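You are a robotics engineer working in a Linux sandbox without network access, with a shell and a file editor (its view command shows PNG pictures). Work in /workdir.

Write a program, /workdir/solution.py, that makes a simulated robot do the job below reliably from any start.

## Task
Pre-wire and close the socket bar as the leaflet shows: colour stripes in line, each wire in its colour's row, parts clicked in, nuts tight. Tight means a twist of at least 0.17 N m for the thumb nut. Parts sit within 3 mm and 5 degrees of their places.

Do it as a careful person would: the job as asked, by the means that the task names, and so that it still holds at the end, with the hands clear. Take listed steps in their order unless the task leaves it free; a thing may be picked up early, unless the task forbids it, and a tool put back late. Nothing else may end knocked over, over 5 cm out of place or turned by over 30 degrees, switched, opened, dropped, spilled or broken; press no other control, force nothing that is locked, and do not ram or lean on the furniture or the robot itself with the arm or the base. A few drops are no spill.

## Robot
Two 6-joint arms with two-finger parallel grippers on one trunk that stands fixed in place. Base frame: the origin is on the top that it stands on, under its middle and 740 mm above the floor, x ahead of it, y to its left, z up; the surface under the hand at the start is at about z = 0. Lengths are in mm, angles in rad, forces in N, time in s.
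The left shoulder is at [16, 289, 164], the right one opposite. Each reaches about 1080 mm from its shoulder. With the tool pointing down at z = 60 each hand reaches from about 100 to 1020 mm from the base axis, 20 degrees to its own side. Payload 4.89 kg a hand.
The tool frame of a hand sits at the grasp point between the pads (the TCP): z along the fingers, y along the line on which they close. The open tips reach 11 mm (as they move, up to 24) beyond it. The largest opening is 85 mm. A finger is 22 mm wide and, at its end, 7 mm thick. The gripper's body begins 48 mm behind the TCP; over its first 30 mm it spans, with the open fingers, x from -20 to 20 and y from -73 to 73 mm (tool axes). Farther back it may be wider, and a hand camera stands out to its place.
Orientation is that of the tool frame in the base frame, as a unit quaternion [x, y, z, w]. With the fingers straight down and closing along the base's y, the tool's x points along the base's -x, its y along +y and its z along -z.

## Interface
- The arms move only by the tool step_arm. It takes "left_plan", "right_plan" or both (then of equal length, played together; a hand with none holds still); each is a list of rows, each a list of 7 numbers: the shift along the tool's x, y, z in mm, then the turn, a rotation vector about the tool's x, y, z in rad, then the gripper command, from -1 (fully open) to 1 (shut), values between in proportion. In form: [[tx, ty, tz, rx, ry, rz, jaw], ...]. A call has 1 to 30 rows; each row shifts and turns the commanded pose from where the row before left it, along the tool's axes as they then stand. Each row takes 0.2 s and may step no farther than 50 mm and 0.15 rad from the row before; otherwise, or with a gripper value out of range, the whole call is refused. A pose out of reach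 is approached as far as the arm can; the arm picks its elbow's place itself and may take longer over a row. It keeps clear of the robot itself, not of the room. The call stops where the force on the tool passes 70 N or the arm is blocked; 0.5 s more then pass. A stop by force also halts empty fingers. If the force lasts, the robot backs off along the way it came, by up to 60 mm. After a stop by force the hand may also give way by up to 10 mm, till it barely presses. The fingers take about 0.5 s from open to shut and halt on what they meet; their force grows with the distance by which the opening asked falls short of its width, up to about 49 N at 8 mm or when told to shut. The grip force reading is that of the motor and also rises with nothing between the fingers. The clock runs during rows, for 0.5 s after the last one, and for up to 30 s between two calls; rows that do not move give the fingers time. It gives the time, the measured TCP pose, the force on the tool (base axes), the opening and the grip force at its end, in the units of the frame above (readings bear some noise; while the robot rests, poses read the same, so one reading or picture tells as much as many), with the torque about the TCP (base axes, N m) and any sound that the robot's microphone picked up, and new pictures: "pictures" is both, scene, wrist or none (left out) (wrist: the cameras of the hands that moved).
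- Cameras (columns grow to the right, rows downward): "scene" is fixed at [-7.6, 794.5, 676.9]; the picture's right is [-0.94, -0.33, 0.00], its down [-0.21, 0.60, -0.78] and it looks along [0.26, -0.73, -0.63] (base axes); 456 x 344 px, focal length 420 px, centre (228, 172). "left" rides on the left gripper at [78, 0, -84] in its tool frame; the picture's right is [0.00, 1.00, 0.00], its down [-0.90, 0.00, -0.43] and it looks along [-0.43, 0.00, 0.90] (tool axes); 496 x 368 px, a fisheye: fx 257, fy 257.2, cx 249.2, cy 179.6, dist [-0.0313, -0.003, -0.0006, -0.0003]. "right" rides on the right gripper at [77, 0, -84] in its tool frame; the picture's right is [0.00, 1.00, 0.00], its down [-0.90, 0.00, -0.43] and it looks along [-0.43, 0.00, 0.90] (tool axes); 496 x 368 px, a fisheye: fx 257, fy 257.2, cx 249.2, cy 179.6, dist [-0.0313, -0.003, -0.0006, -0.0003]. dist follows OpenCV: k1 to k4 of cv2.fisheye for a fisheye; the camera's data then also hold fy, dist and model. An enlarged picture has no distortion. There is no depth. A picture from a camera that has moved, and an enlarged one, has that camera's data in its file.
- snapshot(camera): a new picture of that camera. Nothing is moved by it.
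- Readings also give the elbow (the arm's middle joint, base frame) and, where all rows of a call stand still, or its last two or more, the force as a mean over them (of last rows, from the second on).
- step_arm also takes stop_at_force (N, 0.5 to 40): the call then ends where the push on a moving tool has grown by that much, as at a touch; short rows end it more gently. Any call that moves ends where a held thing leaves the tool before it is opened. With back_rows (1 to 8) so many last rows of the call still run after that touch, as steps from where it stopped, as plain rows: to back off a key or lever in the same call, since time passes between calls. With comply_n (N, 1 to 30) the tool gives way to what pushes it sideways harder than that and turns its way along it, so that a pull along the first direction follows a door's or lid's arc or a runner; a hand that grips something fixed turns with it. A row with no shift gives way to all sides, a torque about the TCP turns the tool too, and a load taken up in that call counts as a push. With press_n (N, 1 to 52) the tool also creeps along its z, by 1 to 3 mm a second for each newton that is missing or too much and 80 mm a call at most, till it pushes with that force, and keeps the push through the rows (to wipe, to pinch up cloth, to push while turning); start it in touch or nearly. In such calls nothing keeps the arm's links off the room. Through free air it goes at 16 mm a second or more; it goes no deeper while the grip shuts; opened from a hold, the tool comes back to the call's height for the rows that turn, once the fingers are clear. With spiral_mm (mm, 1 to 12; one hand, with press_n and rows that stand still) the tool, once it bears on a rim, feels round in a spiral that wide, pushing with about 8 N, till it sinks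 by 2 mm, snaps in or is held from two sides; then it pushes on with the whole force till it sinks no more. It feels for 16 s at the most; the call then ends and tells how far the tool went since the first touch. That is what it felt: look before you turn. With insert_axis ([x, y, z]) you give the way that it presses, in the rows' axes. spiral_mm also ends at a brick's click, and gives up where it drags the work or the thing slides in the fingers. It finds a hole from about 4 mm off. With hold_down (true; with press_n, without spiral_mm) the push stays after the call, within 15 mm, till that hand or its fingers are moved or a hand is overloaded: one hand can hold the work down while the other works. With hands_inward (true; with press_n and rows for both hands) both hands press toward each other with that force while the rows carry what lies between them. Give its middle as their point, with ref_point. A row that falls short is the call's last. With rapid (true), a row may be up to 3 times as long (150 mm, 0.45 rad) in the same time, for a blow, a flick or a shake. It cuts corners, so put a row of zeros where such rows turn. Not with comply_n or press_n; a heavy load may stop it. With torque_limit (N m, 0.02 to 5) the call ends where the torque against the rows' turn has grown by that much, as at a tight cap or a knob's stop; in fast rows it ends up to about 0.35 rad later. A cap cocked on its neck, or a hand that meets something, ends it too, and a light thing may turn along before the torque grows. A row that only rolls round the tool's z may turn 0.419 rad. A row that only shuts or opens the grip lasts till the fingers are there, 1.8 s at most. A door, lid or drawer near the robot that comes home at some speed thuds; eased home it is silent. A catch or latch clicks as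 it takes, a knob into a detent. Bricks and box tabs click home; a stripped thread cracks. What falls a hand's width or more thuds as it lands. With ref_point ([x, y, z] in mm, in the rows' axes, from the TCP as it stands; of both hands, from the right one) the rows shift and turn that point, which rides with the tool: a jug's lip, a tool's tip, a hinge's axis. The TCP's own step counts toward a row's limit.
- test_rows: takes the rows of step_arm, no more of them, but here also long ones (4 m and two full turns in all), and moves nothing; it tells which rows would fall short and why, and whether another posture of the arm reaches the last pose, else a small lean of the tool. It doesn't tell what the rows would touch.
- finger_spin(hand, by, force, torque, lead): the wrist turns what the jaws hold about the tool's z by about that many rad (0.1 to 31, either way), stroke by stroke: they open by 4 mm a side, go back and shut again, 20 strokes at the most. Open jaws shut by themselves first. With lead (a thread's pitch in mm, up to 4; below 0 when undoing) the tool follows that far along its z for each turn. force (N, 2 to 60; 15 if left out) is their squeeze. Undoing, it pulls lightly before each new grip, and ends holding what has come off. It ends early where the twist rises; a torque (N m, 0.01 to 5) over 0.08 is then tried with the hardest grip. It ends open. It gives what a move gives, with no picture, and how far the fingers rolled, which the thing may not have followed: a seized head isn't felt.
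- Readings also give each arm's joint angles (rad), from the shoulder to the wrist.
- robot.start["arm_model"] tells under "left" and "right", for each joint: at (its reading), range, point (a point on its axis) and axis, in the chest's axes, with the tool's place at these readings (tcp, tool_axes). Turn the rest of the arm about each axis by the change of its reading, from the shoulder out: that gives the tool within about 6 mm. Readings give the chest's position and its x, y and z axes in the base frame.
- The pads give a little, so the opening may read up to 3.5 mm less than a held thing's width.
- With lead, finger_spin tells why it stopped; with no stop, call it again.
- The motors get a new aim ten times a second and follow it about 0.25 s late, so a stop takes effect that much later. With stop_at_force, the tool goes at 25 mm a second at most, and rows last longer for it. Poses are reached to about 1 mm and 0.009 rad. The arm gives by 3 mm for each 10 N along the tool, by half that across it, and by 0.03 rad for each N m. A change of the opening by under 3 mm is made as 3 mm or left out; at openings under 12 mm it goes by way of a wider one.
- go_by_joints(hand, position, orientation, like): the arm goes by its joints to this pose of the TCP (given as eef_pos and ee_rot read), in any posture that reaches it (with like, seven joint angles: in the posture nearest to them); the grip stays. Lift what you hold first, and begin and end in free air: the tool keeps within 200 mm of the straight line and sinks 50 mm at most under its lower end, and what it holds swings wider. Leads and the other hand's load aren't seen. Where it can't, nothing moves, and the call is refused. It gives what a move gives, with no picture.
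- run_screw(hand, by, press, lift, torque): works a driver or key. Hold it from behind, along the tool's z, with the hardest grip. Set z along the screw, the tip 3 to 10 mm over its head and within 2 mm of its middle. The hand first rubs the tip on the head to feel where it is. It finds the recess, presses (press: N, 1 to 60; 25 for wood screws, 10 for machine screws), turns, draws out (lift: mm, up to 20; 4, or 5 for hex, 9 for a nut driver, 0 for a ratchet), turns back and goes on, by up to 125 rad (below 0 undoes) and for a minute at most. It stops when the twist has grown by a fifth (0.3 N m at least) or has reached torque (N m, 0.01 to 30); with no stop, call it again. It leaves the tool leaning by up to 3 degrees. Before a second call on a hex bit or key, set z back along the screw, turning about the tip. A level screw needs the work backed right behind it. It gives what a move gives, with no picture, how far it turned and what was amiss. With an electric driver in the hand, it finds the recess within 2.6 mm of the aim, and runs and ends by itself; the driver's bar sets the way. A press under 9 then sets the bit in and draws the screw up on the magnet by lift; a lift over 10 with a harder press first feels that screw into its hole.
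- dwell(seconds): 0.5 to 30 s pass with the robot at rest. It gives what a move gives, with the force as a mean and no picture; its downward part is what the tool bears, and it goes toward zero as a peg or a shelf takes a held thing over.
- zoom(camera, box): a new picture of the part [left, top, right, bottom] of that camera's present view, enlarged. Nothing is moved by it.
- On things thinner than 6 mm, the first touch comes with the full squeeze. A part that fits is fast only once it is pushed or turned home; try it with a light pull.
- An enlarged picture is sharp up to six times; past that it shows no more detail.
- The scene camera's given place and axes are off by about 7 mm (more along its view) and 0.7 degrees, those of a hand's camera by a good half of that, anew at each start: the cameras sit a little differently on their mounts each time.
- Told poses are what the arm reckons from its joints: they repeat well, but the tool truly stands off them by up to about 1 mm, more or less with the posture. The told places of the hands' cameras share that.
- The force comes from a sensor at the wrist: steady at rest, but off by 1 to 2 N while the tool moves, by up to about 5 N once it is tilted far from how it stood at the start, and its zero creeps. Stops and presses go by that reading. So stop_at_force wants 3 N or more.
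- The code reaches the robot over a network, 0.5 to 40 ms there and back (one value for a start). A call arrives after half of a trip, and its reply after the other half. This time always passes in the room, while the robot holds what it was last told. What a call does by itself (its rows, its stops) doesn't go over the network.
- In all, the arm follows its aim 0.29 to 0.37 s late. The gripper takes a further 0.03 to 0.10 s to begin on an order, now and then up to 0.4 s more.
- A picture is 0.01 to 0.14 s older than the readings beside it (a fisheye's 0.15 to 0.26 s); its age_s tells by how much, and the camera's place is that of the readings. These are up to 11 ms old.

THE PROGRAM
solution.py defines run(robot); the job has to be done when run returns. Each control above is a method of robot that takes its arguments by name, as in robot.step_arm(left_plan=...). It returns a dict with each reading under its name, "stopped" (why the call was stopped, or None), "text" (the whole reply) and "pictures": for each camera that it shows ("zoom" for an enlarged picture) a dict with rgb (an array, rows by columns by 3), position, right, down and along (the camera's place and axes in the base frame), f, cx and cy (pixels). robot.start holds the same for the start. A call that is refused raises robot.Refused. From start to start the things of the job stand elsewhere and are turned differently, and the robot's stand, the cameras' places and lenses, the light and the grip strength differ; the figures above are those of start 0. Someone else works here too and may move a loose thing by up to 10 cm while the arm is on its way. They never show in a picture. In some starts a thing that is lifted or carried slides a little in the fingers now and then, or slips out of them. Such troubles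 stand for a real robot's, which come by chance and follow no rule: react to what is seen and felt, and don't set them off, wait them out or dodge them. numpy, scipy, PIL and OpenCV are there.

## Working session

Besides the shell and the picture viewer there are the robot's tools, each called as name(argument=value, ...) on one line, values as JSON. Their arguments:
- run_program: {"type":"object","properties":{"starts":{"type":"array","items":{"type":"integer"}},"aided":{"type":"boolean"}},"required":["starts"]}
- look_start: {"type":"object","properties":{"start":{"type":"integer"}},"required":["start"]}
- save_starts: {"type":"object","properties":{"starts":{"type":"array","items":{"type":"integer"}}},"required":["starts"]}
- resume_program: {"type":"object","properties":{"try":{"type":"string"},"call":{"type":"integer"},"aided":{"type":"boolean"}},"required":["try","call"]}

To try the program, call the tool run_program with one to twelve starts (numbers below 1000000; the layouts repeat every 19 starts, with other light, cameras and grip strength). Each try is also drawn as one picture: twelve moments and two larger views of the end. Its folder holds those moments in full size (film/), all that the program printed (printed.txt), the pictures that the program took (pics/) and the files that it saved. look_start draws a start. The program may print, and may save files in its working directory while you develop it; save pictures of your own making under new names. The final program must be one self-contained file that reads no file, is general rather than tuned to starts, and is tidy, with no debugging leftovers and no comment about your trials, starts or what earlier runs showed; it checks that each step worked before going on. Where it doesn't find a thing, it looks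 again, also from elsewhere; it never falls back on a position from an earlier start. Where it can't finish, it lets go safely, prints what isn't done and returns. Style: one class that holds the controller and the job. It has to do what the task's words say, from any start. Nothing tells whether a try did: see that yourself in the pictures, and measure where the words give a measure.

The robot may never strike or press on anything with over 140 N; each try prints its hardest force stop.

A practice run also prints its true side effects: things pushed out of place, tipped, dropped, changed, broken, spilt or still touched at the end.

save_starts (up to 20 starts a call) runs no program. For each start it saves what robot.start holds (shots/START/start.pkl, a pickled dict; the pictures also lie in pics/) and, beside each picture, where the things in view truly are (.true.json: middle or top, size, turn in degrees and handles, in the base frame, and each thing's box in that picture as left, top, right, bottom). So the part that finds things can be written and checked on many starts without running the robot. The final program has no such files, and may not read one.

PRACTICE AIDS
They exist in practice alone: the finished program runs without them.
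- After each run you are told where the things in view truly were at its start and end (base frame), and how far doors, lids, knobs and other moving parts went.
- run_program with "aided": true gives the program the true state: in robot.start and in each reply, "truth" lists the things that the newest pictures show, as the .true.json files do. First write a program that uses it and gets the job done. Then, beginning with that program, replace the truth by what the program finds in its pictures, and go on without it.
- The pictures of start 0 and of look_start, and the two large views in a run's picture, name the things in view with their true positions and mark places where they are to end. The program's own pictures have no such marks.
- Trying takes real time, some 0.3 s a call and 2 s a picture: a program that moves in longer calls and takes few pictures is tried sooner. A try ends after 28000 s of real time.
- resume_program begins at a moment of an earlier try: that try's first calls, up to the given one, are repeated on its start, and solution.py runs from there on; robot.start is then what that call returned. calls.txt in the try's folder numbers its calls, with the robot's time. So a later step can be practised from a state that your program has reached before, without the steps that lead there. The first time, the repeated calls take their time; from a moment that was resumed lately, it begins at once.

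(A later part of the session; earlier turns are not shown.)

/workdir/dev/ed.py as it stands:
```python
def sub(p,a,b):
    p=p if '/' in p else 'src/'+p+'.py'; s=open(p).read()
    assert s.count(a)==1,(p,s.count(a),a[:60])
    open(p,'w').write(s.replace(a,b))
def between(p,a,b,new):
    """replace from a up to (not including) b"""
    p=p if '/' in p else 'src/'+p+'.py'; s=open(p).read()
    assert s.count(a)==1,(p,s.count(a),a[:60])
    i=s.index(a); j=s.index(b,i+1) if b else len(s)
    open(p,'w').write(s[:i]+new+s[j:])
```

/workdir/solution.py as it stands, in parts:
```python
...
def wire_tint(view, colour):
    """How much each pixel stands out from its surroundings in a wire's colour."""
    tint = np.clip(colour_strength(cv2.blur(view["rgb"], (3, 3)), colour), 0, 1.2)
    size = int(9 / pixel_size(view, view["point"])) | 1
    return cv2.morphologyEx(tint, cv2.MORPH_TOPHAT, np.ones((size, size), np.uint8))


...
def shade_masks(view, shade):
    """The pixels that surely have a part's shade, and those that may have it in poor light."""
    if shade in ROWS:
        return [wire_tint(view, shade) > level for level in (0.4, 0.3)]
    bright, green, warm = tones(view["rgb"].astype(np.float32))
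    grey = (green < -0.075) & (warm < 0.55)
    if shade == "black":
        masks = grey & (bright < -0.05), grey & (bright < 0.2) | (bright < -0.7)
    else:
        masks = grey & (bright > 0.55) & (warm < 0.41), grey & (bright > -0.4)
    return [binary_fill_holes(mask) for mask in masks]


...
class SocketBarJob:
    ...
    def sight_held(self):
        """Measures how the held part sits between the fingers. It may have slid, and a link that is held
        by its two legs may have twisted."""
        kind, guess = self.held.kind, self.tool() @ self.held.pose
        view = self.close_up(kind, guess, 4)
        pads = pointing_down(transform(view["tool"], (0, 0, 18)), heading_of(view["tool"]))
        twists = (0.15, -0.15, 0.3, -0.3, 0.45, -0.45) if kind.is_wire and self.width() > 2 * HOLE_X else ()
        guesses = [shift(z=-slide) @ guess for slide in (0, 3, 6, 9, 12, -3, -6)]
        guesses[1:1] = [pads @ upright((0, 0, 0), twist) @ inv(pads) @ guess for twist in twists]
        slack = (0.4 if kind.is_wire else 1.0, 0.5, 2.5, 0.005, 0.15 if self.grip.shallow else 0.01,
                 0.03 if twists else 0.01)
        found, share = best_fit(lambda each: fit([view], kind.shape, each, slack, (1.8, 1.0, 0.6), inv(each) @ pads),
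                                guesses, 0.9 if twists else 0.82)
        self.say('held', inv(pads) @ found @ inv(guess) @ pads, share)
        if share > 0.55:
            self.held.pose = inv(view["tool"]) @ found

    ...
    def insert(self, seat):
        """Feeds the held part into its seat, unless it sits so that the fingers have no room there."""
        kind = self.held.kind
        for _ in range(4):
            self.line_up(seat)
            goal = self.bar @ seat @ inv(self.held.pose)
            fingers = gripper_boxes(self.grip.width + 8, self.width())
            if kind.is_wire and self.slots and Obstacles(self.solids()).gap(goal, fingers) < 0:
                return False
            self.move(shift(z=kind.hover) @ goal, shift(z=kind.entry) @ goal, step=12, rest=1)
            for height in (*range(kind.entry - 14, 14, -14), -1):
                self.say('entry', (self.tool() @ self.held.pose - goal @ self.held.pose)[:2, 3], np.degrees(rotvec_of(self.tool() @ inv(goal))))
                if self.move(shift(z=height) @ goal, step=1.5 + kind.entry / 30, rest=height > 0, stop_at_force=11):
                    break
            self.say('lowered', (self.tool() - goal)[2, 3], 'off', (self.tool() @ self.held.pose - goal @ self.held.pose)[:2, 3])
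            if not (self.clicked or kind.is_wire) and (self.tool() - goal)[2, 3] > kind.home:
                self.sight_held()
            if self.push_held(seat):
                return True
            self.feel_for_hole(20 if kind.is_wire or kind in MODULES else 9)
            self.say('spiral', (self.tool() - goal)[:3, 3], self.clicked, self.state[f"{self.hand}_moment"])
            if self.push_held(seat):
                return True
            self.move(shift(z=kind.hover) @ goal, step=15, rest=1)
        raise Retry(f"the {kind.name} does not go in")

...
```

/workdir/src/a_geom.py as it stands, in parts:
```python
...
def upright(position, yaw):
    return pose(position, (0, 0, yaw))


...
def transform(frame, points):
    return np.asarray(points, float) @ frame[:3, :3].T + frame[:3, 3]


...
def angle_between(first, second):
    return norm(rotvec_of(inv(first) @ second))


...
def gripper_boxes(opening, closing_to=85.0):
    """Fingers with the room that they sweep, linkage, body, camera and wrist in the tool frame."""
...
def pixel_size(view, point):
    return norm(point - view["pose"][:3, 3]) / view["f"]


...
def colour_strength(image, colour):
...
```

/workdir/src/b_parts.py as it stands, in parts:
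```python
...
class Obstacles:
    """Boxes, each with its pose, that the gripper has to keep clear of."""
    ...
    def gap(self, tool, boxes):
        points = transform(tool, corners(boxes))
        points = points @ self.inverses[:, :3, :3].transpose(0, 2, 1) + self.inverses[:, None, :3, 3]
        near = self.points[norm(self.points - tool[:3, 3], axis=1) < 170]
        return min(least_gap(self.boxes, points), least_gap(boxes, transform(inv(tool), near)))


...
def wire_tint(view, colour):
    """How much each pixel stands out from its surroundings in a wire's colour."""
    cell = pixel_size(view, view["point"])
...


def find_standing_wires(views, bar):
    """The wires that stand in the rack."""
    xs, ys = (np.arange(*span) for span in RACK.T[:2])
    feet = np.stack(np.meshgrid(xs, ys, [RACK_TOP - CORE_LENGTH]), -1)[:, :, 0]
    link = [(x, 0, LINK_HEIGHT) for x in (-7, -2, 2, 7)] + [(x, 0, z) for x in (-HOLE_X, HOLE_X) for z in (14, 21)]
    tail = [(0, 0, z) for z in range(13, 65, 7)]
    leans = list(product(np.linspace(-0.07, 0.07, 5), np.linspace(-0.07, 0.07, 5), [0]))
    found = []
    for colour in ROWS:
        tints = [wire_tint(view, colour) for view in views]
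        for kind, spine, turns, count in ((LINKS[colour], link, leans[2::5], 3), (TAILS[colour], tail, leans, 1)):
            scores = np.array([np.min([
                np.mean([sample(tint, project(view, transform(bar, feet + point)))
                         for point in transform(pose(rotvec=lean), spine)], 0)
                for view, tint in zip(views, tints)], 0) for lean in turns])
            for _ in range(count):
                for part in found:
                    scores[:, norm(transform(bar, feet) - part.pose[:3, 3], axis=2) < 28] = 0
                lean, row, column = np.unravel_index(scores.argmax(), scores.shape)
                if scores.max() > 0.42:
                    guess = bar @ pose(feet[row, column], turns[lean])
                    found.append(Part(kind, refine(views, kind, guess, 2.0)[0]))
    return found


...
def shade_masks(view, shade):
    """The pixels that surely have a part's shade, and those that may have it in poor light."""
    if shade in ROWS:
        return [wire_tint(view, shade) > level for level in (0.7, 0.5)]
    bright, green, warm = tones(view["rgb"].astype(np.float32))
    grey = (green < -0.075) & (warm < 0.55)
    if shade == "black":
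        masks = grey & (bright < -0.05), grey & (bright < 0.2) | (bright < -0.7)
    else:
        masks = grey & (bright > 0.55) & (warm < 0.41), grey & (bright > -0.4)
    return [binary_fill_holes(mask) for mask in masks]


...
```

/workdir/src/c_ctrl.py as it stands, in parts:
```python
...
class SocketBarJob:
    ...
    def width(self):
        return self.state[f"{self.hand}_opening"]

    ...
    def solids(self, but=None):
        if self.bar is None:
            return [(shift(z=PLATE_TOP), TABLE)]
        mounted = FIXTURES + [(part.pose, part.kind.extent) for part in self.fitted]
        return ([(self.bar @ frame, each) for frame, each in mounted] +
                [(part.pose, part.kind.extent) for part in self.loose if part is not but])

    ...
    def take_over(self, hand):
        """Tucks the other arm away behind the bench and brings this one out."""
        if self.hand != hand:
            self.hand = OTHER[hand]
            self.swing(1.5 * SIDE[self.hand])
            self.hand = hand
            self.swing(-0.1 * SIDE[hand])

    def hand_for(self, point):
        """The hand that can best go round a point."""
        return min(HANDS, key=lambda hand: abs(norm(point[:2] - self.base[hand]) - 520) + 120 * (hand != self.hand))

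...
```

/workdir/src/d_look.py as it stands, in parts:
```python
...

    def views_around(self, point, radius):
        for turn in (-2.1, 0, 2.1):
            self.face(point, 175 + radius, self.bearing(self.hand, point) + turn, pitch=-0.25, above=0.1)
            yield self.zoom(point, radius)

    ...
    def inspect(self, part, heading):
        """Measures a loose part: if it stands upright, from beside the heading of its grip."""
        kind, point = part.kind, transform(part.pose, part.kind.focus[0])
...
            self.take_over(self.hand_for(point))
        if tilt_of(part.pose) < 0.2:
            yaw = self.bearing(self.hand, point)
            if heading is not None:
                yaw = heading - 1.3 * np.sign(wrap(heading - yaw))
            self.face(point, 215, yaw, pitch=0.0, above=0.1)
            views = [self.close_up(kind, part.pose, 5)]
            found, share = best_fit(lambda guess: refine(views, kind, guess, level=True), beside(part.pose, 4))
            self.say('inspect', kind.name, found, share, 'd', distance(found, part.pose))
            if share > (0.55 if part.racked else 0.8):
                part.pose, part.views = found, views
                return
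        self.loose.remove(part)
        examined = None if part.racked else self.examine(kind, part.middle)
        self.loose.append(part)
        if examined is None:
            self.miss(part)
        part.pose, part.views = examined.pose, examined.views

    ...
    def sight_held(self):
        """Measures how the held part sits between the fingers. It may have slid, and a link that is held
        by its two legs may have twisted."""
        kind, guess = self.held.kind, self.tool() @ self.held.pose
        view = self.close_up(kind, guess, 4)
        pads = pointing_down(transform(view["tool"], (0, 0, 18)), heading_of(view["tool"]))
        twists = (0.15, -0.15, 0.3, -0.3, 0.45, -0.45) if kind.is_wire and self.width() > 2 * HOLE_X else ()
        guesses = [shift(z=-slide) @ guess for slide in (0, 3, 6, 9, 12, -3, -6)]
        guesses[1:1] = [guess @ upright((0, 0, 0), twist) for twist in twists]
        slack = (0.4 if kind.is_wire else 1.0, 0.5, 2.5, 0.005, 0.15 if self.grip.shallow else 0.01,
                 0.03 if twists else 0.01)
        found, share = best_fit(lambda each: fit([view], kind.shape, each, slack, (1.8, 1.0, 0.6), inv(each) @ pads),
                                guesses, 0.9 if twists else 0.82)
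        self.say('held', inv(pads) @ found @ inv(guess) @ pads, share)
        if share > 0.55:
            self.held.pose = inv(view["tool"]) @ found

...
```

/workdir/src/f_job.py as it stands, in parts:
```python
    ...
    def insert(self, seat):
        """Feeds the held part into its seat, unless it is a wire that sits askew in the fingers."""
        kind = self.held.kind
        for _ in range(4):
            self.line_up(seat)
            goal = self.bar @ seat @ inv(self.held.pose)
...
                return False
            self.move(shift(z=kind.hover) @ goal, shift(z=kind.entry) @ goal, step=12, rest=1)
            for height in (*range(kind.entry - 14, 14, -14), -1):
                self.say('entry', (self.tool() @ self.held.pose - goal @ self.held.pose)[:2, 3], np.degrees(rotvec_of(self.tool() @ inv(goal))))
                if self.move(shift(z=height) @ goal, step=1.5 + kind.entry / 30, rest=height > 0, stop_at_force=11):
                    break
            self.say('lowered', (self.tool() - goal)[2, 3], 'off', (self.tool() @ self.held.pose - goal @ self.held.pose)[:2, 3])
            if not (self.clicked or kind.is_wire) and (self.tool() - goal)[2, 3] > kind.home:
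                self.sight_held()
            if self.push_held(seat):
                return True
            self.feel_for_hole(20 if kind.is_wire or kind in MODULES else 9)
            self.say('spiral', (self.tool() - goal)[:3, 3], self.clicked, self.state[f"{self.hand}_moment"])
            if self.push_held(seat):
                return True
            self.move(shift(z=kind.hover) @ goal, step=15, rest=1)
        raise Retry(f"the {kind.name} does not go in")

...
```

View /workdir/dev/a.png

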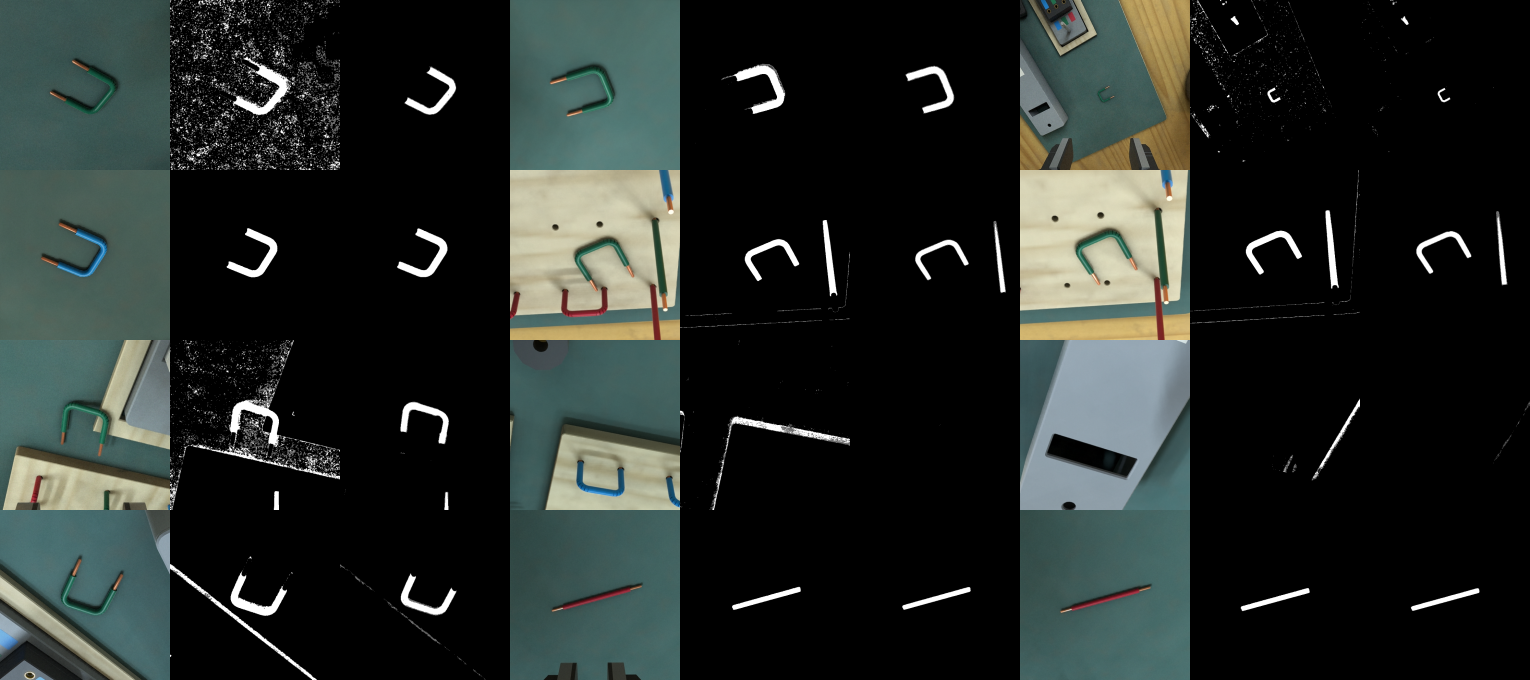

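```bash
cd /workdir && PYTHONPATH=dev python3 - <<'EOP'
from ed import *
between('b_parts','''    tint = np.clip(colour_strength(cv2.blur(''','''def find_standing_wires''','''    cell = pixel_size(view, view["point"])
    tint = np.clip(colour_strength(cv2.GaussianBlur(view["rgb"], (0, 0), max(0.8, 0.45 / cell)), colour), 0, 2)
    return np.minimum(cv2.morphologyEx(tint, cv2.MORPH_TOPHAT, np.ones((int(9 / cell) | 1,) * 2, np.uint8)), 1.2)


''')
sub('b_parts','for level in (0.4, 0.3)]','for level in (0.7, 0.5)]')
sub('d_look','''    def views_around(self, point, radius):
        self.take_over(self.hand_for(point))
''','''    def views_around(self, point, radius):
''')
sub('d_look','''        kind, point = part.kind, transform(part.pose, part.kind.focus[0])
        if tilt_of''','''        kind, point = part.kind, transform(part.pose, part.kind.focus[0])
        if heading is None:
            self.take_over(self.hand_for(point))
        if tilt_of''')
sub('d_look','[pads @ upright((0, 0, 0), twist) @ inv(pads) @ guess for twist in twists]','[guess @ upright((0, 0, 0), twist) for twist in twists]')
sub('f_job','''            fingers = gripper_boxes(self.grip.width + 8, self.width())
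            if kind.is_wire and self.slots and Obstacles(self.solids()).gap(goal, fingers) < 0:
''','''            if kind.is_wire and self.slots and angle_between(self.held.pose, inv(self.grip.tool)) > 0.12:
''')
sub('f_job','unless it sits so that the fingers have no room there.','unless it is a wire that sits askew in the fingers.')
EOP
cat dev/ex.py dev/x.py
```

```text
"""ex.py RUN.START:i ... : redo examines offline"""
import sys,time; sys.path.insert(0,'dev')
from job import *
ims=[]
for a in sys.argv[1:]:
    r,i=a.split(':'); k,ns,c,step=exams(r)[int(i)]; V=[L(r,n) for n in ns]; j=state(r,ns[0]); j.bar=V[0]['bar']; t=time.time()
    mine=[p for p in j.loose if p.kind is k]; near=min(mine,key=lambda p:norm(p.middle-c))
    j.loose.remove(near if norm(near.middle-c)<25 else mine[-1])
    tops=list(filter(j.is_new,find_module_tops(V,k,c))) if k in MODULES else []
    f=misfit_of(V,k,*j.known_solids(k)); T,cost=search_pose(f,k,c); F,sh=settle_pose(V,k,T)
    print(a,k.name,desc(T),f(transform(T,k.hull)[None]).T,'->',desc(F),round(sh,2),[round(refine(V,k,x,5.)[1],2) for x in tops[:3]],round(time.time()-t,1))
    ims+=[draw({**v,'rgb':overlay(v,k,T)[:,:,::-1]},k.shape.visible(v,F),F,s=1) if sh>0 else overlay(v,k,T) for v in V]
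sheet(ims,cols=6 if len(ims)>3 else 3,scale=.5 if len(ims)>3 else .8)
import sys; sys.path.insert(0,'dev')
from job import *
import time
from collections import Counter
for r in sys.argv[1:]:
    W,R=survey_views(r); j=Off(W[-1]['bar']); t=time.time()
    if len(R)==2: j.loose=find_standing_wires(R,j.bar)
    t1=time.time()-t; n=len(j.loose)
    j.note([(v,v['point'],200) for v in W])
    print(r,len(W),len(R),f'{t1:.1f}s {time.time()-t-t1:.1f}s',dict(Counter(p.kind.name[:4] for p in j.loose[n:])),n)
```

```bash
cd /workdir && ls && wc -l src/*.py dev/*.py && cat mk && ls runs | tail -20
```

```text
dev
mk
old
pics
runs
shots
solution.py
src
start0
   401 src/a_geom.py
   497 src/b_parts.py
   245 src/c_ctrl.py
   269 src/d_look.py
    78 src/e_plan.py
   281 src/f_job.py
    33 dev/an.py
    41 dev/ba.py
    50 dev/base.py
    17 dev/col1.py
    64 dev/dbg.py
    10 dev/ed.py
    13 dev/ex.py
     4 dev/full.py
    22 dev/helds.py
    69 dev/job.py
     8 dev/link1.py
    31 dev/meas.py
    14 dev/mont.py
    20 dev/sheet.py
    22 dev/sv.py
    36 dev/t1.py
    28 dev/t2.py
    21 dev/t3.py
    13 dev/t4.py
    11 dev/t5.py
    21 dev/t6.py
    19 dev/t7.py
    19 dev/t8.py
    19 dev/t9.py
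    10 dev/truth.py
    13 dev/vis.py
    10 dev/x.py
    20 dev/y.py
    12 dev/z.py
  2441 total
#!/bin/bash
# mk full [LIMIT] | mk res RUN CALL [LIMIT] | mk tN
cd /workdir
case $1 in
 full) mkr="Dbg(Spy(robot))"; lim=${2:-99};;
 res) mkr="Dbg.restore(robot,'$2',$3)"; lim=${4:-99};;
 *) cat src/[a-y]_*.py dev/dbg.py dev/$1.py > solution.py; python3 -c "import ast;ast.parse(open('solution.py').read())"; exit;;
esac
cat src/[a-y]_*.py dev/dbg.py > solution.py
cat >> solution.py <<EOR
def run(robot):
  j=$mkr; del STEPS[$lim:]
  try: j.run()
  except Exception: j.say(traceback.format_exc()); print(traceback.format_exc()[-600:])
EOR
python3 -c "import ast;ast.parse(open('solution.py').read())" && echo built
043_start2
043_start5
044_start1
044_start10
044_start12
044_start14
044_start16
044_start17
044_start18
044_start2
044_start4
044_start6
044_start7
044_start9
045_start7
046_start1
046_start10
046_start16
046_start6
046_start7
```

```bash
cd /workdir && cat src/a_geom.py src/b_parts.py src/c_ctrl.py
```

```text
"""Assembles the socket bar: modules, link wires, tail wires, back cover, cable bush, thumb nuts.

Lengths are in mm and poses are 4x4 matrices. Every part has its x axis along the bar, toward the
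end with the colour patches, and its z axis up; the red row then lies at +y. The origin of a wire
is at its lower tips, that of any other part in the middle of its top face.
"""
from contextlib import suppress
from dataclasses import dataclass, replace
from itertools import combinations, product

import cv2
import numpy as np
from numpy.linalg import inv, norm
from scipy.ndimage import binary_fill_holes
from scipy.optimize import least_squares
from scipy.spatial.transform import Rotation

HANDS = ("left", "right")
OTHER = {"left": "right", "right": "left"}
SIDE = {"left": -1, "right": 1}
WRIST_OFFSET = 134.0
CARRY_HEIGHT = 60.0
STIFFNESS = 3.0
OUTWARD_GIVE = 0.045
TURN_GIVE = 0.03
FINGER_ROOM = 11.0
PICK_HOVER = 55.0
NUT_TORQUE = 0.25
ROWS = {"green": 0.0, "red": 15.0, "blue": -15.0}
PLATE_TOP = 20.5
MAT_TOP = -12.5
RACK_TOP = -2.5
LEAFLET_Y = -215.0
PATCH_X = 105.5
WINDOWS_X = (72.0, 24.0, -24.0, -72.0)
TAILS_X = 84.0
LABEL_X = -20.0
STUDS_X = (-122.0, 122.0)
SURVEY_X = (400, 250, 80, -90, -260)
STUD_HEIGHT = 53.2
MODULE_TOP = 14.4
COVER_TOP = 41.0
BUSH_TOP = 51.6
NUT_TOP = 56.0
HOLE_X = 12.0
HOLE_DEPTH = 9.5
WIRE_RADIUS = 1.65
CORE_RADIUS = 0.87
CORE_LENGTH = 10.0
LINK_HEIGHT = 28.7
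BEND_RADIUS = 5.0
# Turn against the bar, pitch, distance and sideways offset of the views that calibrate a camera.
CALIBRATION_VIEWS = ((-1.6, 0.0, 280, 0), (-1.3, 0.5, 215, -70), (-0.6, -0.15, 215, 0),
                     (0.0, 0.45, 300, -90), (0.6, -0.15, 215, 0), (1.3, 0.5, 215, 70),
                     (1.8, 0.1, 230, 70))


# ---------------------------------------------------------------- geometry

def pose(position=(0, 0, 0), rotvec=(0, 0, 0)):
    result = np.eye(4)
    result[:3, :3] = cv2.Rodrigues(np.array(rotvec, float))[0]
    result[:3, 3] = position
    return result


def shift(x=0.0, y=0.0, z=0.0):
    return pose((x, y, z))


def upright(position, yaw):
    return pose(position, (0, 0, yaw))


def pointing_down(position, yaw=0.0, pitch=0.0):
    """Tool pose with the fingers down; its camera stands behind it, as seen along yaw."""
    return upright(position, yaw) @ pose(rotvec=(0, np.pi + pitch, 0))


def transform(frame, points):
    return np.asarray(points, float) @ frame[:3, :3].T + frame[:3, 3]


def rotvec_of(frame):
    return Rotation.from_matrix(frame[:3, :3]).as_rotvec()


def yaw_of(frame):
    return np.arctan2(frame[1, 0], frame[0, 0])


def heading_of(tool):
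    """The yaw of pointing_down that leads to a tool pose."""
    return np.arctan2(-tool[0, 1], tool[1, 1])


def tilt_of(frame):
    return np.arccos(np.clip(frame[2, 2], -1, 1))


def distance(first, second):
    return norm(first[:3, 3] - second[:3, 3])


def angle_between(first, second):
    return norm(rotvec_of(inv(first) @ second))


def interpolate(start, path, step, turn):
    """Poses from start straight through those of path, no farther apart than a step and a turn."""
    poses = [start]
    for goal in path:
        here = poses[-1]
        way, spin = goal[:3, 3] - here[:3, 3], rotvec_of(inv(here) @ goal)
        count = int(max(norm(way) / step, norm(spin) / turn)) + 1
        poses += [shift(*(part * way)) @ here @ pose(rotvec=part * spin) for part in np.linspace(0, 1, count + 1)[1:]]
    return poses


def wrap(angle):
    return (angle + np.pi) % (2 * np.pi) - np.pi


def unit(vectors):
    return vectors / norm(vectors, axis=-1, keepdims=True)


# ---------------------------------------------------------------- boxes
# A box is its lowest and its highest corner; a solid is a pose with a stack of boxes in it.

def box(x, y, z):
    """Each axis is given as a range or as a half width."""
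    return np.array([(-span, span) if np.isscalar(span) else span for span in (x, y, z)], float).T


def corners(boxes):
    return np.array([corner for each in boxes for corner in product(*each.T)])


def edge_points(each):
    """Points along the edges of a box."""
    return np.vstack([np.linspace(a, b, int(norm(b - a) / 3) + 2)
                      for a, b in combinations(corners([each]), 2) if np.sum(a != b) == 1])


def least_gap(boxes, points):
    """The least distance from boxes to points in their frame; below zero where one is inside."""
    beyond = np.maximum(boxes[:, None, 0] - points, points - boxes[:, None, 1])
    gaps = norm(np.maximum(beyond, 0), axis=2) + np.minimum(beyond.max(2), 0)
    return gaps.min(initial=100.0)


def hidden_by(frame, boxes, eye, points):
    eye, points = transform(inv(frame), eye), transform(inv(frame), points)
    crossings = (boxes[:, :, None] - eye) / (points - eye + 1e-9)
    enter, leave = crossings.min(1).max(2), crossings.max(1).min(2)
    return np.any((enter < leave) & (enter < 1) & (enter > 0), 0)


def arm_length(height):
    """How far from its base an arm can hold its wrist at a height."""
    return 925 - (height - 250) ** 2 / 950


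def tip_reach(opening):
    """How far the finger tips stand beyond the TCP."""
    return np.sqrt(57.0 ** 2 - (opening / 2 - 6.2) ** 2) - 33.0


def gripper_boxes(opening, closing_to=85.0):
    """Fingers with the room that they sweep, linkage, body, camera and wrist in the tool frame."""
    shut, inner = min(opening, closing_to) / 2, opening / 2
    tip = tip_reach(2 * shut)
    finger = [(11, 6.5, (tip - 38, tip)), (8, 13.5, (tip - 44, tip - 6.5)),
              (14, 20, (tip - 44, tip - 39))]
    boxes = [box(x, sorted((s * shut, s * (inner + y))), z) for x, y, z in finger for s in (1, -1)]
    return np.array(boxes + [box(14, inner + 32, (-48, tip - 44)),
                             box(19, min(73, inner + 42), (-60, tip - 55)),
                             box(20, 73, (-100, -48)), box((-56, 100), 20, (-123, -80)),
                             box(45, 45, (-310, -95))])


# ---------------------------------------------------------------- cameras
# A view is a picture with its camera's true pose and the solids that may hide things in it.

def camera_pose(picture):
    result = shift(*picture["position"])
    axes = np.column_stack([picture["right"], picture["down"], picture["along"]])
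    result[:3, :3] = Rotation.from_matrix(axes).as_matrix()
    return result


def project(view, points):
    x, y, z = np.moveaxis((points - view["pose"][:3, 3]) @ view["pose"][:3, :3], -1, 0)
    if view.get("model") == "fisheye":
        radius = np.hypot(x, y) + 1e-9
        angle = np.arctan2(radius, z)
        bent = angle * (1 + sum(k * angle ** (2 * i + 2) for i, k in enumerate(view["dist"])))
        x, y = x * bent / radius, y * bent / radius
    else:
        x, y = x / np.maximum(z, 1), y / np.maximum(z, 1)
    return np.stack([view["cx"] - 0.5 + view["f"] * x,
                     view["cy"] - 0.5 + view.get("fy", view["f"]) * y], -1)


def point_at(view, pixel, height):
    """The point at a height that a pixel of an enlarged picture shows."""
    eye = view["pose"][:3, 3]
    ray = view["pose"][:3, :3] @ (*(pixel - (view["cx"], view["cy"])), view["f"])
    return eye + ray * (height - eye[2]) / ray[2]


def sample(image, pixels):
    pixels = pixels.astype(np.float32)
    return cv2.remap(image, pixels[..., 0], pixels[..., 1], cv2.INTER_LINEAR)


def in_sight(view, points, solids=(), margin=2):
    pixels, size = project(view, points), np.array(view["rgb"].shape[1::-1])
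    seen = np.all((pixels > margin) & (pixels < size - 1 - margin), -1)
    for frame, boxes in [*view["solids"], *solids]:
        seen &= ~hidden_by(frame, boxes, view["pose"][:3, 3], points)
    return seen


def pixel_size(view, point):
    return norm(point - view["pose"][:3, 3]) / view["f"]


def rectify(view, plane, half_size, cell):
    """The view laid flat on a plane's xy, black where it shows nothing, and each cell's place."""
    xs, ys = (np.arange(-half, half + cell / 2, cell) for half in half_size)
    grid = np.stack(np.meshgrid(xs, ys, [0.0]), -1)[:, :, 0]
    points = transform(plane, grid)
    seen = in_sight(view, points.reshape(-1, 3)).reshape(*grid.shape[:2], 1)
    return (sample(view["rgb"], project(view, points)) + np.float32(0.1)) * seen, grid


def covered_by(view, solids):
    """The pixels of a view that lie within the outlines of solids."""
    covered = np.zeros(view["rgb"].shape[:2], np.uint8)
    for frame, each in solids:
        points = transform(frame, edge_points(each))
        points = points[transform(inv(view["pose"]), points)[:, 2] > 20]
        if len(points):
            cv2.fillConvexPoly(covered, cv2.convexHull(project(view, points).astype(np.int32)), 1)
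    return covered > 0


def colour_strength(image, colour):
    red, green, blue = np.moveaxis(np.log(image.astype(np.float32) + 12), -1, 0)
    if colour == "red":
        return np.minimum((red - np.maximum(green, blue)) / 0.38, (red + blue - 2 * green) / 0.5)
    if colour == "blue":
        return np.minimum((blue - red) / 0.62, (blue - green) / 0.18)
    return np.minimum((green - red) / 0.55, (green - blue) / 0.12)


def blobs(mask, grid, smallest, largest):
    """The cells, in plane coordinates, of every patch of the mask whose area is within limits."""
    count, labels, stats, _ = cv2.connectedComponentsWithStats(mask.astype(np.uint8))
    area = stats[:, cv2.CC_STAT_AREA] * (grid[0, 1, 0] - grid[0, 0, 0]) ** 2
    return [grid[labels == i] for i in range(1, count) if smallest <= area[i] <= largest]


# ---------------------------------------------------------------- outlines and their fit
# An outline is an array of rows: a point, the edge's direction there, and a signed radius that is
# zero for a sharp edge and otherwise stands for one flank of a round rod.

def line(start, end, radius=0.0, gap=1.0):
    start, end = np.array(start, float), np.array(end, float)
    count = max(2, int(norm(end - start) / gap))
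    points = np.linspace(start, end, count)
    flanks = (radius, -radius) if radius else (0.0,)
    return np.vstack([np.c_[points, np.tile([*unit(end - start), r], (count, 1))] for r in flanks])


def circle(x, y, z, radius, count=16, start=0.0, end=2 * np.pi):
    angle = start + (np.arange(count) + 0.5) * (end - start) / count
    cos, sin, zero = np.cos(angle), np.sin(angle), np.zeros(count)
    return np.c_[x + radius * cos, y + radius * sin, zero + z, -sin, cos, zero, zero]


def rectangle(x, y, z, length, width, corner=1.5, gap=1.0):
    a, b = length / 2, width / 2
    return np.vstack([line((x - a + corner, y + s * b, z), (x + a - corner, y + s * b, z), gap=gap)
                      for s in (1, -1)] +
                     [line((x + s * a, y - b + corner, z), (x + s * a, y + b - corner, z), gap=gap)
                      for s in (1, -1)])


def rounded(z, length, width, radius):
    """A rectangle round the z axis whose corners are arcs."""
    arcs = [circle(x * (length / 2 - radius), y * (width / 2 - radius), z, radius, 6,
                   i * np.pi / 2, (i + 1) * np.pi / 2)
            for i, (x, y) in enumerate(((1, 1), (-1, 1), (-1, -1), (1, -1)))]
    return np.vstack([rectangle(0, 0, z, length, width, radius - 0.1), *arcs])


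def moved(outline, frame):
    return np.c_[transform(frame, outline[:, :3]), outline[:, 3:6] @ frame[:3, :3].T, outline[:, 6]]


def outline_points(view, outline, frame):
    points = transform(frame, outline[:, :3])
    along = outline[:, 3:6] @ frame[:3, :3].T
    across = unit(np.cross(along, points - view["pose"][:3, 3]))
    return points + across * outline[:, 6:], along, across


def edge_image(view, colour):
    """The smoothed picture, with a further channel that brings out a wire's colour."""
    if ("edges", colour) not in view:
        image = np.sqrt(view["rgb"].astype(np.float32) + 8)
        if colour:
            image = np.dstack([0.6 * image, 5 * np.clip(colour_strength(view["rgb"], colour), 0.3, 1.3)])
        view["edges", colour] = cv2.GaussianBlur(image, (0, 0), 1.0)
    return view["edges", colour]


def find_edges(view, outline, frame, reach, colour=None):
    """For each outline point: the nearby edge's pixel, its normal in pixels a mm, and its worth."""
    points, along, across = outline_points(view, outline, frame)
    pixels = project(view, points)
    tangent = unit(project(view, points + 0.1 * along) - pixels)
    normal = tangent[:, ::-1] * (1, -1)
    normal *= np.sum((project(view, points + across) - pixels) * normal, 1, keepdims=True)
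    step = 0.7 / np.median(norm(normal, axis=1))
    offsets = np.arange(-int(reach / step) - 3, int(reach / step) + 4) * step
    profile = sample(edge_image(view, colour), pixels[:, None] + offsets[:, None] * normal[:, None])
    rise = profile[:, 2:] - profile[:, :-2]
    slope = norm(rise, axis=2)
    if colour:
        slope *= rise[..., 3] * np.sign(outline[:, 6:]) < 0.05
    offsets = offsets[1:-1]
    peaks = (slope[:, 1:-1] >= slope[:, :-2]) & (slope[:, 1:-1] > slope[:, 2:])
    merit = np.sqrt(slope[:, 1:-1]) * peaks * np.exp(-0.7 * (offsets[1:-1] / reach) ** 2)
    best, index = merit.argmax(1) + 1, np.arange(len(points))
    before, peak, after = slope[index, best - 1], slope[index, best], slope[index, best + 1]
    found = offsets[best] + step * 0.5 * (after - before) / (2 * peak - before - after + 1e-6)
    worth = np.clip(peak / 0.5, 0, 1) * (peak > 0.1) * (merit.max(1) > 0)
    return pixels + np.clip(found, -2 * reach, 2 * reach)[:, None] * normal, normal, worth


def edge_errors(view, outline, frame, edges):
    pixels, normal, _ = edges
    miss = project(view, outline_points(view, outline, frame)[0]) - pixels
    return np.sum(miss * normal, 1) / np.sum(normal ** 2, 1)


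@dataclass
class Shape:
    """An outline, the boxes with which the thing hides parts of it, and a wire's colour."""
    outline: np.ndarray
    body: np.ndarray = None
    colour: str = None

    def visible(self, view, frame):
        solids = [] if self.body is None else [(frame, self.body)]
        return self.outline[in_sight(view, outline_points(view, self.outline, frame)[0], solids, 8)]


EVIDENCE = 600.0
FREE = (20, 20, 20, 0.5, 0.5, 0.5)
LEVEL = (20, 20, 20, 0, 0, 0.5)


def fit(views, shape, guess, slack=FREE, reaches=(2.0, 1.0, 0.5), pivot=np.eye(4)):
    """Pose near guess at which a shape lies on the views' edges, and the share of it that does.

    slack tells how far the pose may well differ from guess, along and about the axes of pivot, a
    frame within the shape.
    """
    slack, change = np.array(slack, float), np.zeros(6)
    before, after = guess @ pivot, inv(pivot)

    def placed(values):
        return before @ pose(*(values * slack).reshape(2, 3)) @ after

    def misses(values):
        frame = placed(values)
        return np.concatenate([edge_errors(v, o, frame, e) for (v, o), e in zip(seen, edges)])

    for reach in reaches:
        seen = [(view, shape.visible(view, placed(change))) for view in views]
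        seen = [(view, part) for view, part in seen if len(part) > 10]
< truncated lines 387-863 >
...rix()
    places, costs = np.tile(centre, (400, 1)), np.full(400, np.inf)
    for count, spread in enumerate(np.geomspace(10, 0.15, 240)):
        scale = spread * random.random((400, 1))
        spin = scale * random.normal(size=(400, 3)) / norm(kind.hull - middle, axis=1).max()
        new_turns = Rotation.from_rotvec(spin).as_matrix() @ turns
        new_places = places + scale * random.normal(size=(400, 3))
        new_costs = misfit((kind.hull - middle) @ new_turns.transpose(0, 2, 1) + new_places[:, None]).sum(0)
        better = new_costs < costs
        turns[better], places[better], costs[better] = new_turns[better], new_places[better], new_costs[better]
        if count % 40 == 39:
            kept = np.tile(costs.argsort()[:100], 4)
            turns, places, costs = turns[kept], places[kept], costs[kept]
    found = shift(*places[0])
    found[:3, :3] = turns[0]
    return found @ shift(*-middle), costs[0]


def settle_pose(views, kind, rough):
    """Pose and share of a part whose hull lies at rough; its marks tell which way round it is."""
    middle = shift(*kind.hull.mean(0))
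    turns = [(0, 0, 0)] if kind in LINKS.values() else [(0, 0, 0), (np.pi, 0, 0)]
    turns += [(0, np.pi, 0), (0, 0, np.pi)] if kind is COVER else []
    guesses = [rough @ middle @ pose(rotvec=turn) @ inv(middle) for turn in turns]
    if kind.turns == 8:
        guesses = [guess @ upright((0, 0, 0), np.arctan2(guess[2, 1], guess[2, 0])) for guess in guesses]
    if kind in MODULES:
        marked = [face for guess, view in product(guesses, views) if transform(inv(guess), view["pose"][:3, 3])[2] > 40
                  for face in find_stripes(view, guess, 30, 0.5)]
        if not marked:
            return min(guesses, key=lambda guess: max(transform(inv(guess), view["pose"][:3, 3])[2]
                                                      for view in views)), 0.0
        guesses = marked[:1]
    if kind in TAILS.values():
        guesses = [max(guesses, key=lambda guess: guess[2, 2])]
    return max((refine(views, kind, guess) for guess in guesses), key=lambda result: result[1])


# ---------------------------------------------------------------- the controller

class Failed(Exception):
    """The job can't be finished."""


class Retry(Exception):
    """A step went wrong in a way that a fresh look may mend."""


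class SocketBarJob:
    """One hand works at a time. Loose parts are kept in the base frame, fitted ones in the bar's
    frame, as are the slots that wires have left in the rack, and the held one in the tool's; lost is
    the point at which a part went missing."""

    def __init__(self, robot):
        self.robot = robot
        self.state = robot.start
        self.aim = {hand: self.tool(hand) for hand in HANDS}
        self.opening = {hand: self.state[f"{hand}_opening"] for hand in HANDS}
        self.lens = {hand: dict(robot.start["pictures"][hand]) for hand in HANDS}
        self.picture_size = {h: np.array(self.lens[h].pop("rgb").shape[1::-1]) for h in HANDS}
        self.told_mount = {h: inv(self.tool(h)) @ camera_pose(self.lens[h]) for h in HANDS}
        self.mount = dict(self.told_mount)
        self.base = {h: np.array(robot.start["arm_model"][h]["point"][0][:2]) for h in HANDS}
        self.hand = self.bar = self.held = self.grip = self.lost = None
        self.loose, self.fitted, self.slots = [], [], []
        self.clicked = self.popped = False

    # ------------------------------------------------------------ motion

    def tool(self, hand=None):
        hand = hand or self.hand
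        turn = Rotation.from_quat(self.state[f"{hand}_ee_rot"]).as_rotvec()
        return pose(self.state[f"{hand}_eef_pos"], turn)

    def width(self):
        return self.state[f"{self.hand}_opening"]

    def force(self):
        return np.array(self.state[f"{self.hand}_ft_force"])

    def rows(self, path, step, turn):
        """Rows that lead the commanded pose straight through the poses of path."""
        jaw = float(np.clip(1 - self.opening[self.hand] / 42.5, -1, 1))
        poses = interpolate(self.aim[self.hand], path, step, turn)
        steps = [inv(here) @ there for here, there in zip(poses, poses[1:])]
        return [[*each[:3, 3].tolist(), *rotvec_of(each).tolist(), jaw] for each in steps]

    def move(self, *path, opening=None, step=45.0, turn=0.14, rest=0, **options):
        """Runs through path and returns why the arm was stopped, or None."""
        hand = self.hand
        if opening is not None:
            self.opening[hand] = opening
        path = path or (self.aim[hand],)
        rows = self.rows([*path] + [path[-1]] * rest, step, turn)
        for first in range(0, len(rows), 30):
            self.state = self.robot.step_arm(**{f"{hand}_plan": rows[first:first + 30]}, **options)
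            text = self.state["text"]
            stopped = self.state["stopped"] or ("out of reach" if "out of reach" in text else None)
            self.clicked |= "heard" in text and ("snap" in text or "click" in text)
            self.popped |= "heard" in text and "pop" in text
            if stopped:
                break
        pressed = "press_n" in options
        if not (stopped or pressed) and distance(self.tool(), path[-1]) > 8 + norm(self.force()) / 2:
            stopped = "out of reach"
        self.aim[hand] = self.tool() if stopped == "out of reach" else self.reckon_aim(path[-1], pressed, rest)
        if self.held:
            self.check_hold(stopped)
        return stopped

    def check_hold(self, stopped):
        name = self.held.kind.name
        if "left the tool" in str(stopped) or self.width() < 1.2:
            self.lost, self.held = transform(self.tool(), self.held.middle), None
            raise Retry(f"the {name} slipped out of the fingers")
        if abs(self.width() - self.grip.width) > 4:
            self.grip = replace(self.grip, width=self.width())
            raise Retry(f"the {name} has turned in the fingers")

    def reckon_aim(self, goal, pressed, rested):
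        """The commanded pose after a move. After a rest in free air it is drawn toward the measured
        one, so that the next move makes up for the arm's error at the tip of the tool or its load."""
        tool = self.tool()
        if "now the measured one" in self.state["text"]:
            return tool
        if pressed or self.state["stopped"]:
            aim = pose(rotvec=-TURN_GIVE * np.array(self.state[f"{self.hand}_moment"])) @ tool if pressed else goal
            return shift(*(tool - aim)[:3, 3]) @ shift(z=-self.force()[2] / STIFFNESS) @ aim
        tip = shift(*(self.held.pose[:3, 3] if self.held else (0, 0, 20)))
        error, share = inv(goal @ tip) @ tool @ tip, 0.7 * bool(rested)
        return goal @ tip @ pose(share * error[:3, 3], share * rotvec_of(error)) @ inv(tip)

    def bearing(self, hand, position):
        """Direction in which the arm points with its tool at a position."""
        x, y = position[:2] - self.base[hand]
        return np.arctan2(y, x) - SIDE[hand] * np.arcsin(min(1, WRIST_OFFSET / np.hypot(x, y)))

    def twist(self, hand, tool):
        return abs(wrap(heading_of(tool) - self.bearing(hand, tool[:3, 3])))

    def forearm_end(self, hand, tool):
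        wrist = transform(tool, (0, 0, -260))
        arm = upright(wrist, self.bearing(hand, wrist))
        outward, upward = 100 * unit((tool[:3, 2] @ arm[:3, :3])[::2])
        return transform(arm, (upward, -SIDE[hand] * WRIST_OFFSET, -outward))

    def spare_reach(self, hand, tool):
        """By how much, roughly, a tool pose lies within the arm's range, with the arm clear of the rest
        of the robot, the work and the leaflet."""
        wrist, heel = transform(tool, [(0, 0, -260), (0, 0, -140)]) - (*self.base[hand], 0)
        rim = transform(tool, [(0, 0, -140), (100, 0, -100), (-50, 0, -100), (0, 73, -60), (0, -73, -60),
                               (0, 50, 0), (0, -50, 0), *product((11, -11), (28, -28), [20])])
        apart, forearm = norm(rim[:, :2] - self.base[OTHER[hand]], axis=1), self.forearm_end(hand, tool)
        spare = min(arm_length(wrist[2]) - norm(wrist[:2]), norm(heel[:2]) - 235, norm(wrist[:2]) - 225,
                    815 + 0.4 * wrist[0] - SIDE[hand] * wrist[1], 150 * (2.95 - self.twist(hand, tool)),
                    apart.min() - 100, apart[0] - 45 - 0.4 * heel[2], forearm[2] - 140)
        if self.bar is None:
            return spare
        return min(spare, least_gap(LEAFLET[1][None], transform(inv(self.bar @ LEAFLET[0]), [forearm])) - 70)

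    def solids(self, but=None):
        if self.bar is None:
            return [(shift(z=PLATE_TOP), TABLE)]
        mounted = FIXTURES + [(part.pose, part.kind.extent) for part in self.fitted]
        return ([(self.bar @ frame, each) for frame, each in mounted] +
                [(part.pose, part.kind.extent) for part in self.loose if part is not but])

    def clearance(self, obstacles, tool):
        """The least gap that the gripper and its load would have at a tool pose."""
        gap = obstacles.gap(tool, gripper_boxes(max(self.opening[self.hand], self.width())))
        if self.held:
            gap = min(gap, obstacles.gap(tool @ self.held.pose, self.held.kind.extent[None]))
        return gap

    def kept_in_range(self, tool):
        """A tool pose, moved level as far as it takes to keep off both bases and within the arm's length."""
        for hand, back, least in ((OTHER[self.hand], 0, 215), (self.hand, 140, 245), (self.hand, 260, 235)):
            *out, z = transform(tool, (0, 0, -back)) - (*self.base[hand], 0)
            most = arm_length(z) - 15 if back == 260 else np.inf
            tool = shift(*(unit(np.array(out)) * np.clip(norm(out), least, most) - out)) @ tool
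        return tool

    def route(self, start, goal, height):
        """Poses from start to goal by way of a height, round the arms' bases and within the wrist's turn."""
        ends = []
        for end in (start, goal):
            x, y, z = self.kept_in_range(shift(z=max(0, height - end[2, 3])) @ end)[:3, 3]
            bearing, yaw = self.bearing(self.hand, np.array([x, y])), heading_of(end)
            lean = rotvec_of(inv(pointing_down((0, 0, 0), yaw)) @ end)
            ends.append(np.r_[x, y, z, bearing + wrap(yaw - bearing), lean])
        return [self.kept_in_range(pointing_down(values[:3], values[3]) @ pose(rotvec=values[4:]))
                for values in np.linspace(*ends, 7)] + [goal]

    def within_reach(self, *tools, hover=0.0):
        """Whether the arm can go to these poses, to each from so far above it."""
        path, here = [], self.aim[self.hand]
        for tool in tools:
            above = shift(z=hover) @ tool
            path += self.route(here, above, 140)[::2] + [above, shift(z=hover / 2) @ tool, tool]
            here = above
        plan = {f"{self.hand}_plan": self.rows(path, 400, 1.5)[:30]}
        return "fall short" not in self.robot.test_rows(**plan)["text"]

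    def travel(self, goal, opening=None, exactly=True):
        """Goes to goal by the lowest route that is well clear of everything."""
        obstacles, start, lowest = Obstacles(self.solids()), self.aim[self.hand], 140
        if opening is not None:
            self.opening[self.hand] = opening
        if self.held:
            load = transform(self.held.pose, corners([self.held.kind.extent]))
            lowest = CARRY_HEIGHT + max(24, load[:, 2].max())
        routes = []
        for height in np.arange(lowest, 330, 15):
            path = self.route(start, goal, height)
            gaps = [self.clearance(obstacles, tool) for tool in interpolate(start, path, 15, 0.2)
                    if min(distance(tool, start), distance(tool, goal)) > 20]
            routes.append((min([12, *gaps]) - 0.01 * height, path))
            if min([12, *gaps]) == 12:
                break
        path = max(routes, key=lambda route: route[0])[1]
        stopped = self.move(*path, step=30 if self.held else 45, rest=2)
        if stopped and (exactly or self.state["stopped"]):
            raise Retry("the arm was stopped on its way")

    def swing(self, bearing):
        """Folds the arm and turns it about its base."""
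        hand = self.hand
        here = self.bearing(hand, self.aim[hand][:3, 3])
        folded = pointing_down((220, WRIST_OFFSET * SIDE[hand], 350))
        path = [upright((*self.base[hand], 0), b) @ folded for b in np.linspace(here, bearing, 6)]
        self.move(*self.route(self.aim[hand], path[0], 200), *path[1:], opening=85)

    def take_over(self, hand):
        """Tucks the other arm away behind the bench and brings this one out."""
        if self.hand != hand:
            self.hand = OTHER[hand]
            self.swing(1.5 * SIDE[self.hand])
            self.hand = hand
            self.swing(-0.1 * SIDE[hand])

    def hand_for(self, point):
        """The hand that can best go round a point."""
        return min(HANDS, key=lambda hand: abs(norm(point[:2] - self.base[hand]) - 520) + 120 * (hand != self.hand))

    # ------------------------------------------------------------ pictures

    def zoom(self, point, radius):
        """An enlarged view of a ball around a point."""
        hand = self.hand
        lens = {**self.lens[hand], "pose": self.tool() @ self.mount[hand]}
        size = self.picture_size[hand]
        half = np.clip(radius / pixel_size(lens, point), 20, 170)
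        middle = np.clip(project(lens, point), half, size - half)
        frame = [int(round(v)) for v in (*(middle - half), *(middle + half))]
        picture = self.robot.zoom(camera=hand, box=frame)["pictures"]["zoom"]
        tool = camera_pose(picture) @ inv(self.told_mount[hand])
        fingers = gripper_boxes(self.width())[:9] + box(0.5, 0.5, 0.5)
        return {**picture, "hand": hand, "point": point, "tool": tool, "pose": tool @ self.mount[hand],
                "solids": [(tool, fingers)]}

    def face(self, point, span, yaw=None, pitch=0.1, above=0.2):
        """Sets the camera on a point span away, as nearly with that yaw and pitch as the arm can.

        The point then lies so far above the picture's middle, clear of the fingers.
        """
        yaw = self.bearing(self.hand, point) if yaw is None else yaw
        obstacles = Obstacles(self.solids())

        def viewpoint(turn, tip):
            tool = pointing_down((0, 0, 0), yaw + turn, pitch + tip)
            return shift(*(point - transform(tool @ self.mount[self.hand], (0, -above * span, span)))) @ tool

        def cost(option):
            tool = viewpoint(*option)
            return (abs(option[0]) + 2 * abs(option[1]) + max(0, 10 - self.spare_reach(self.hand, tool)) +
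                    max(0, 15 - self.clearance(obstacles, tool)))

        options = sorted(product(np.arange(-12, 13) * 0.25, np.arange(-6, 5) * 0.1), key=cost)
        tools = [viewpoint(*option) for option in options[:24:2]]
        self.travel(next(filter(self.within_reach, tools), tools[0]), exactly=False)
```

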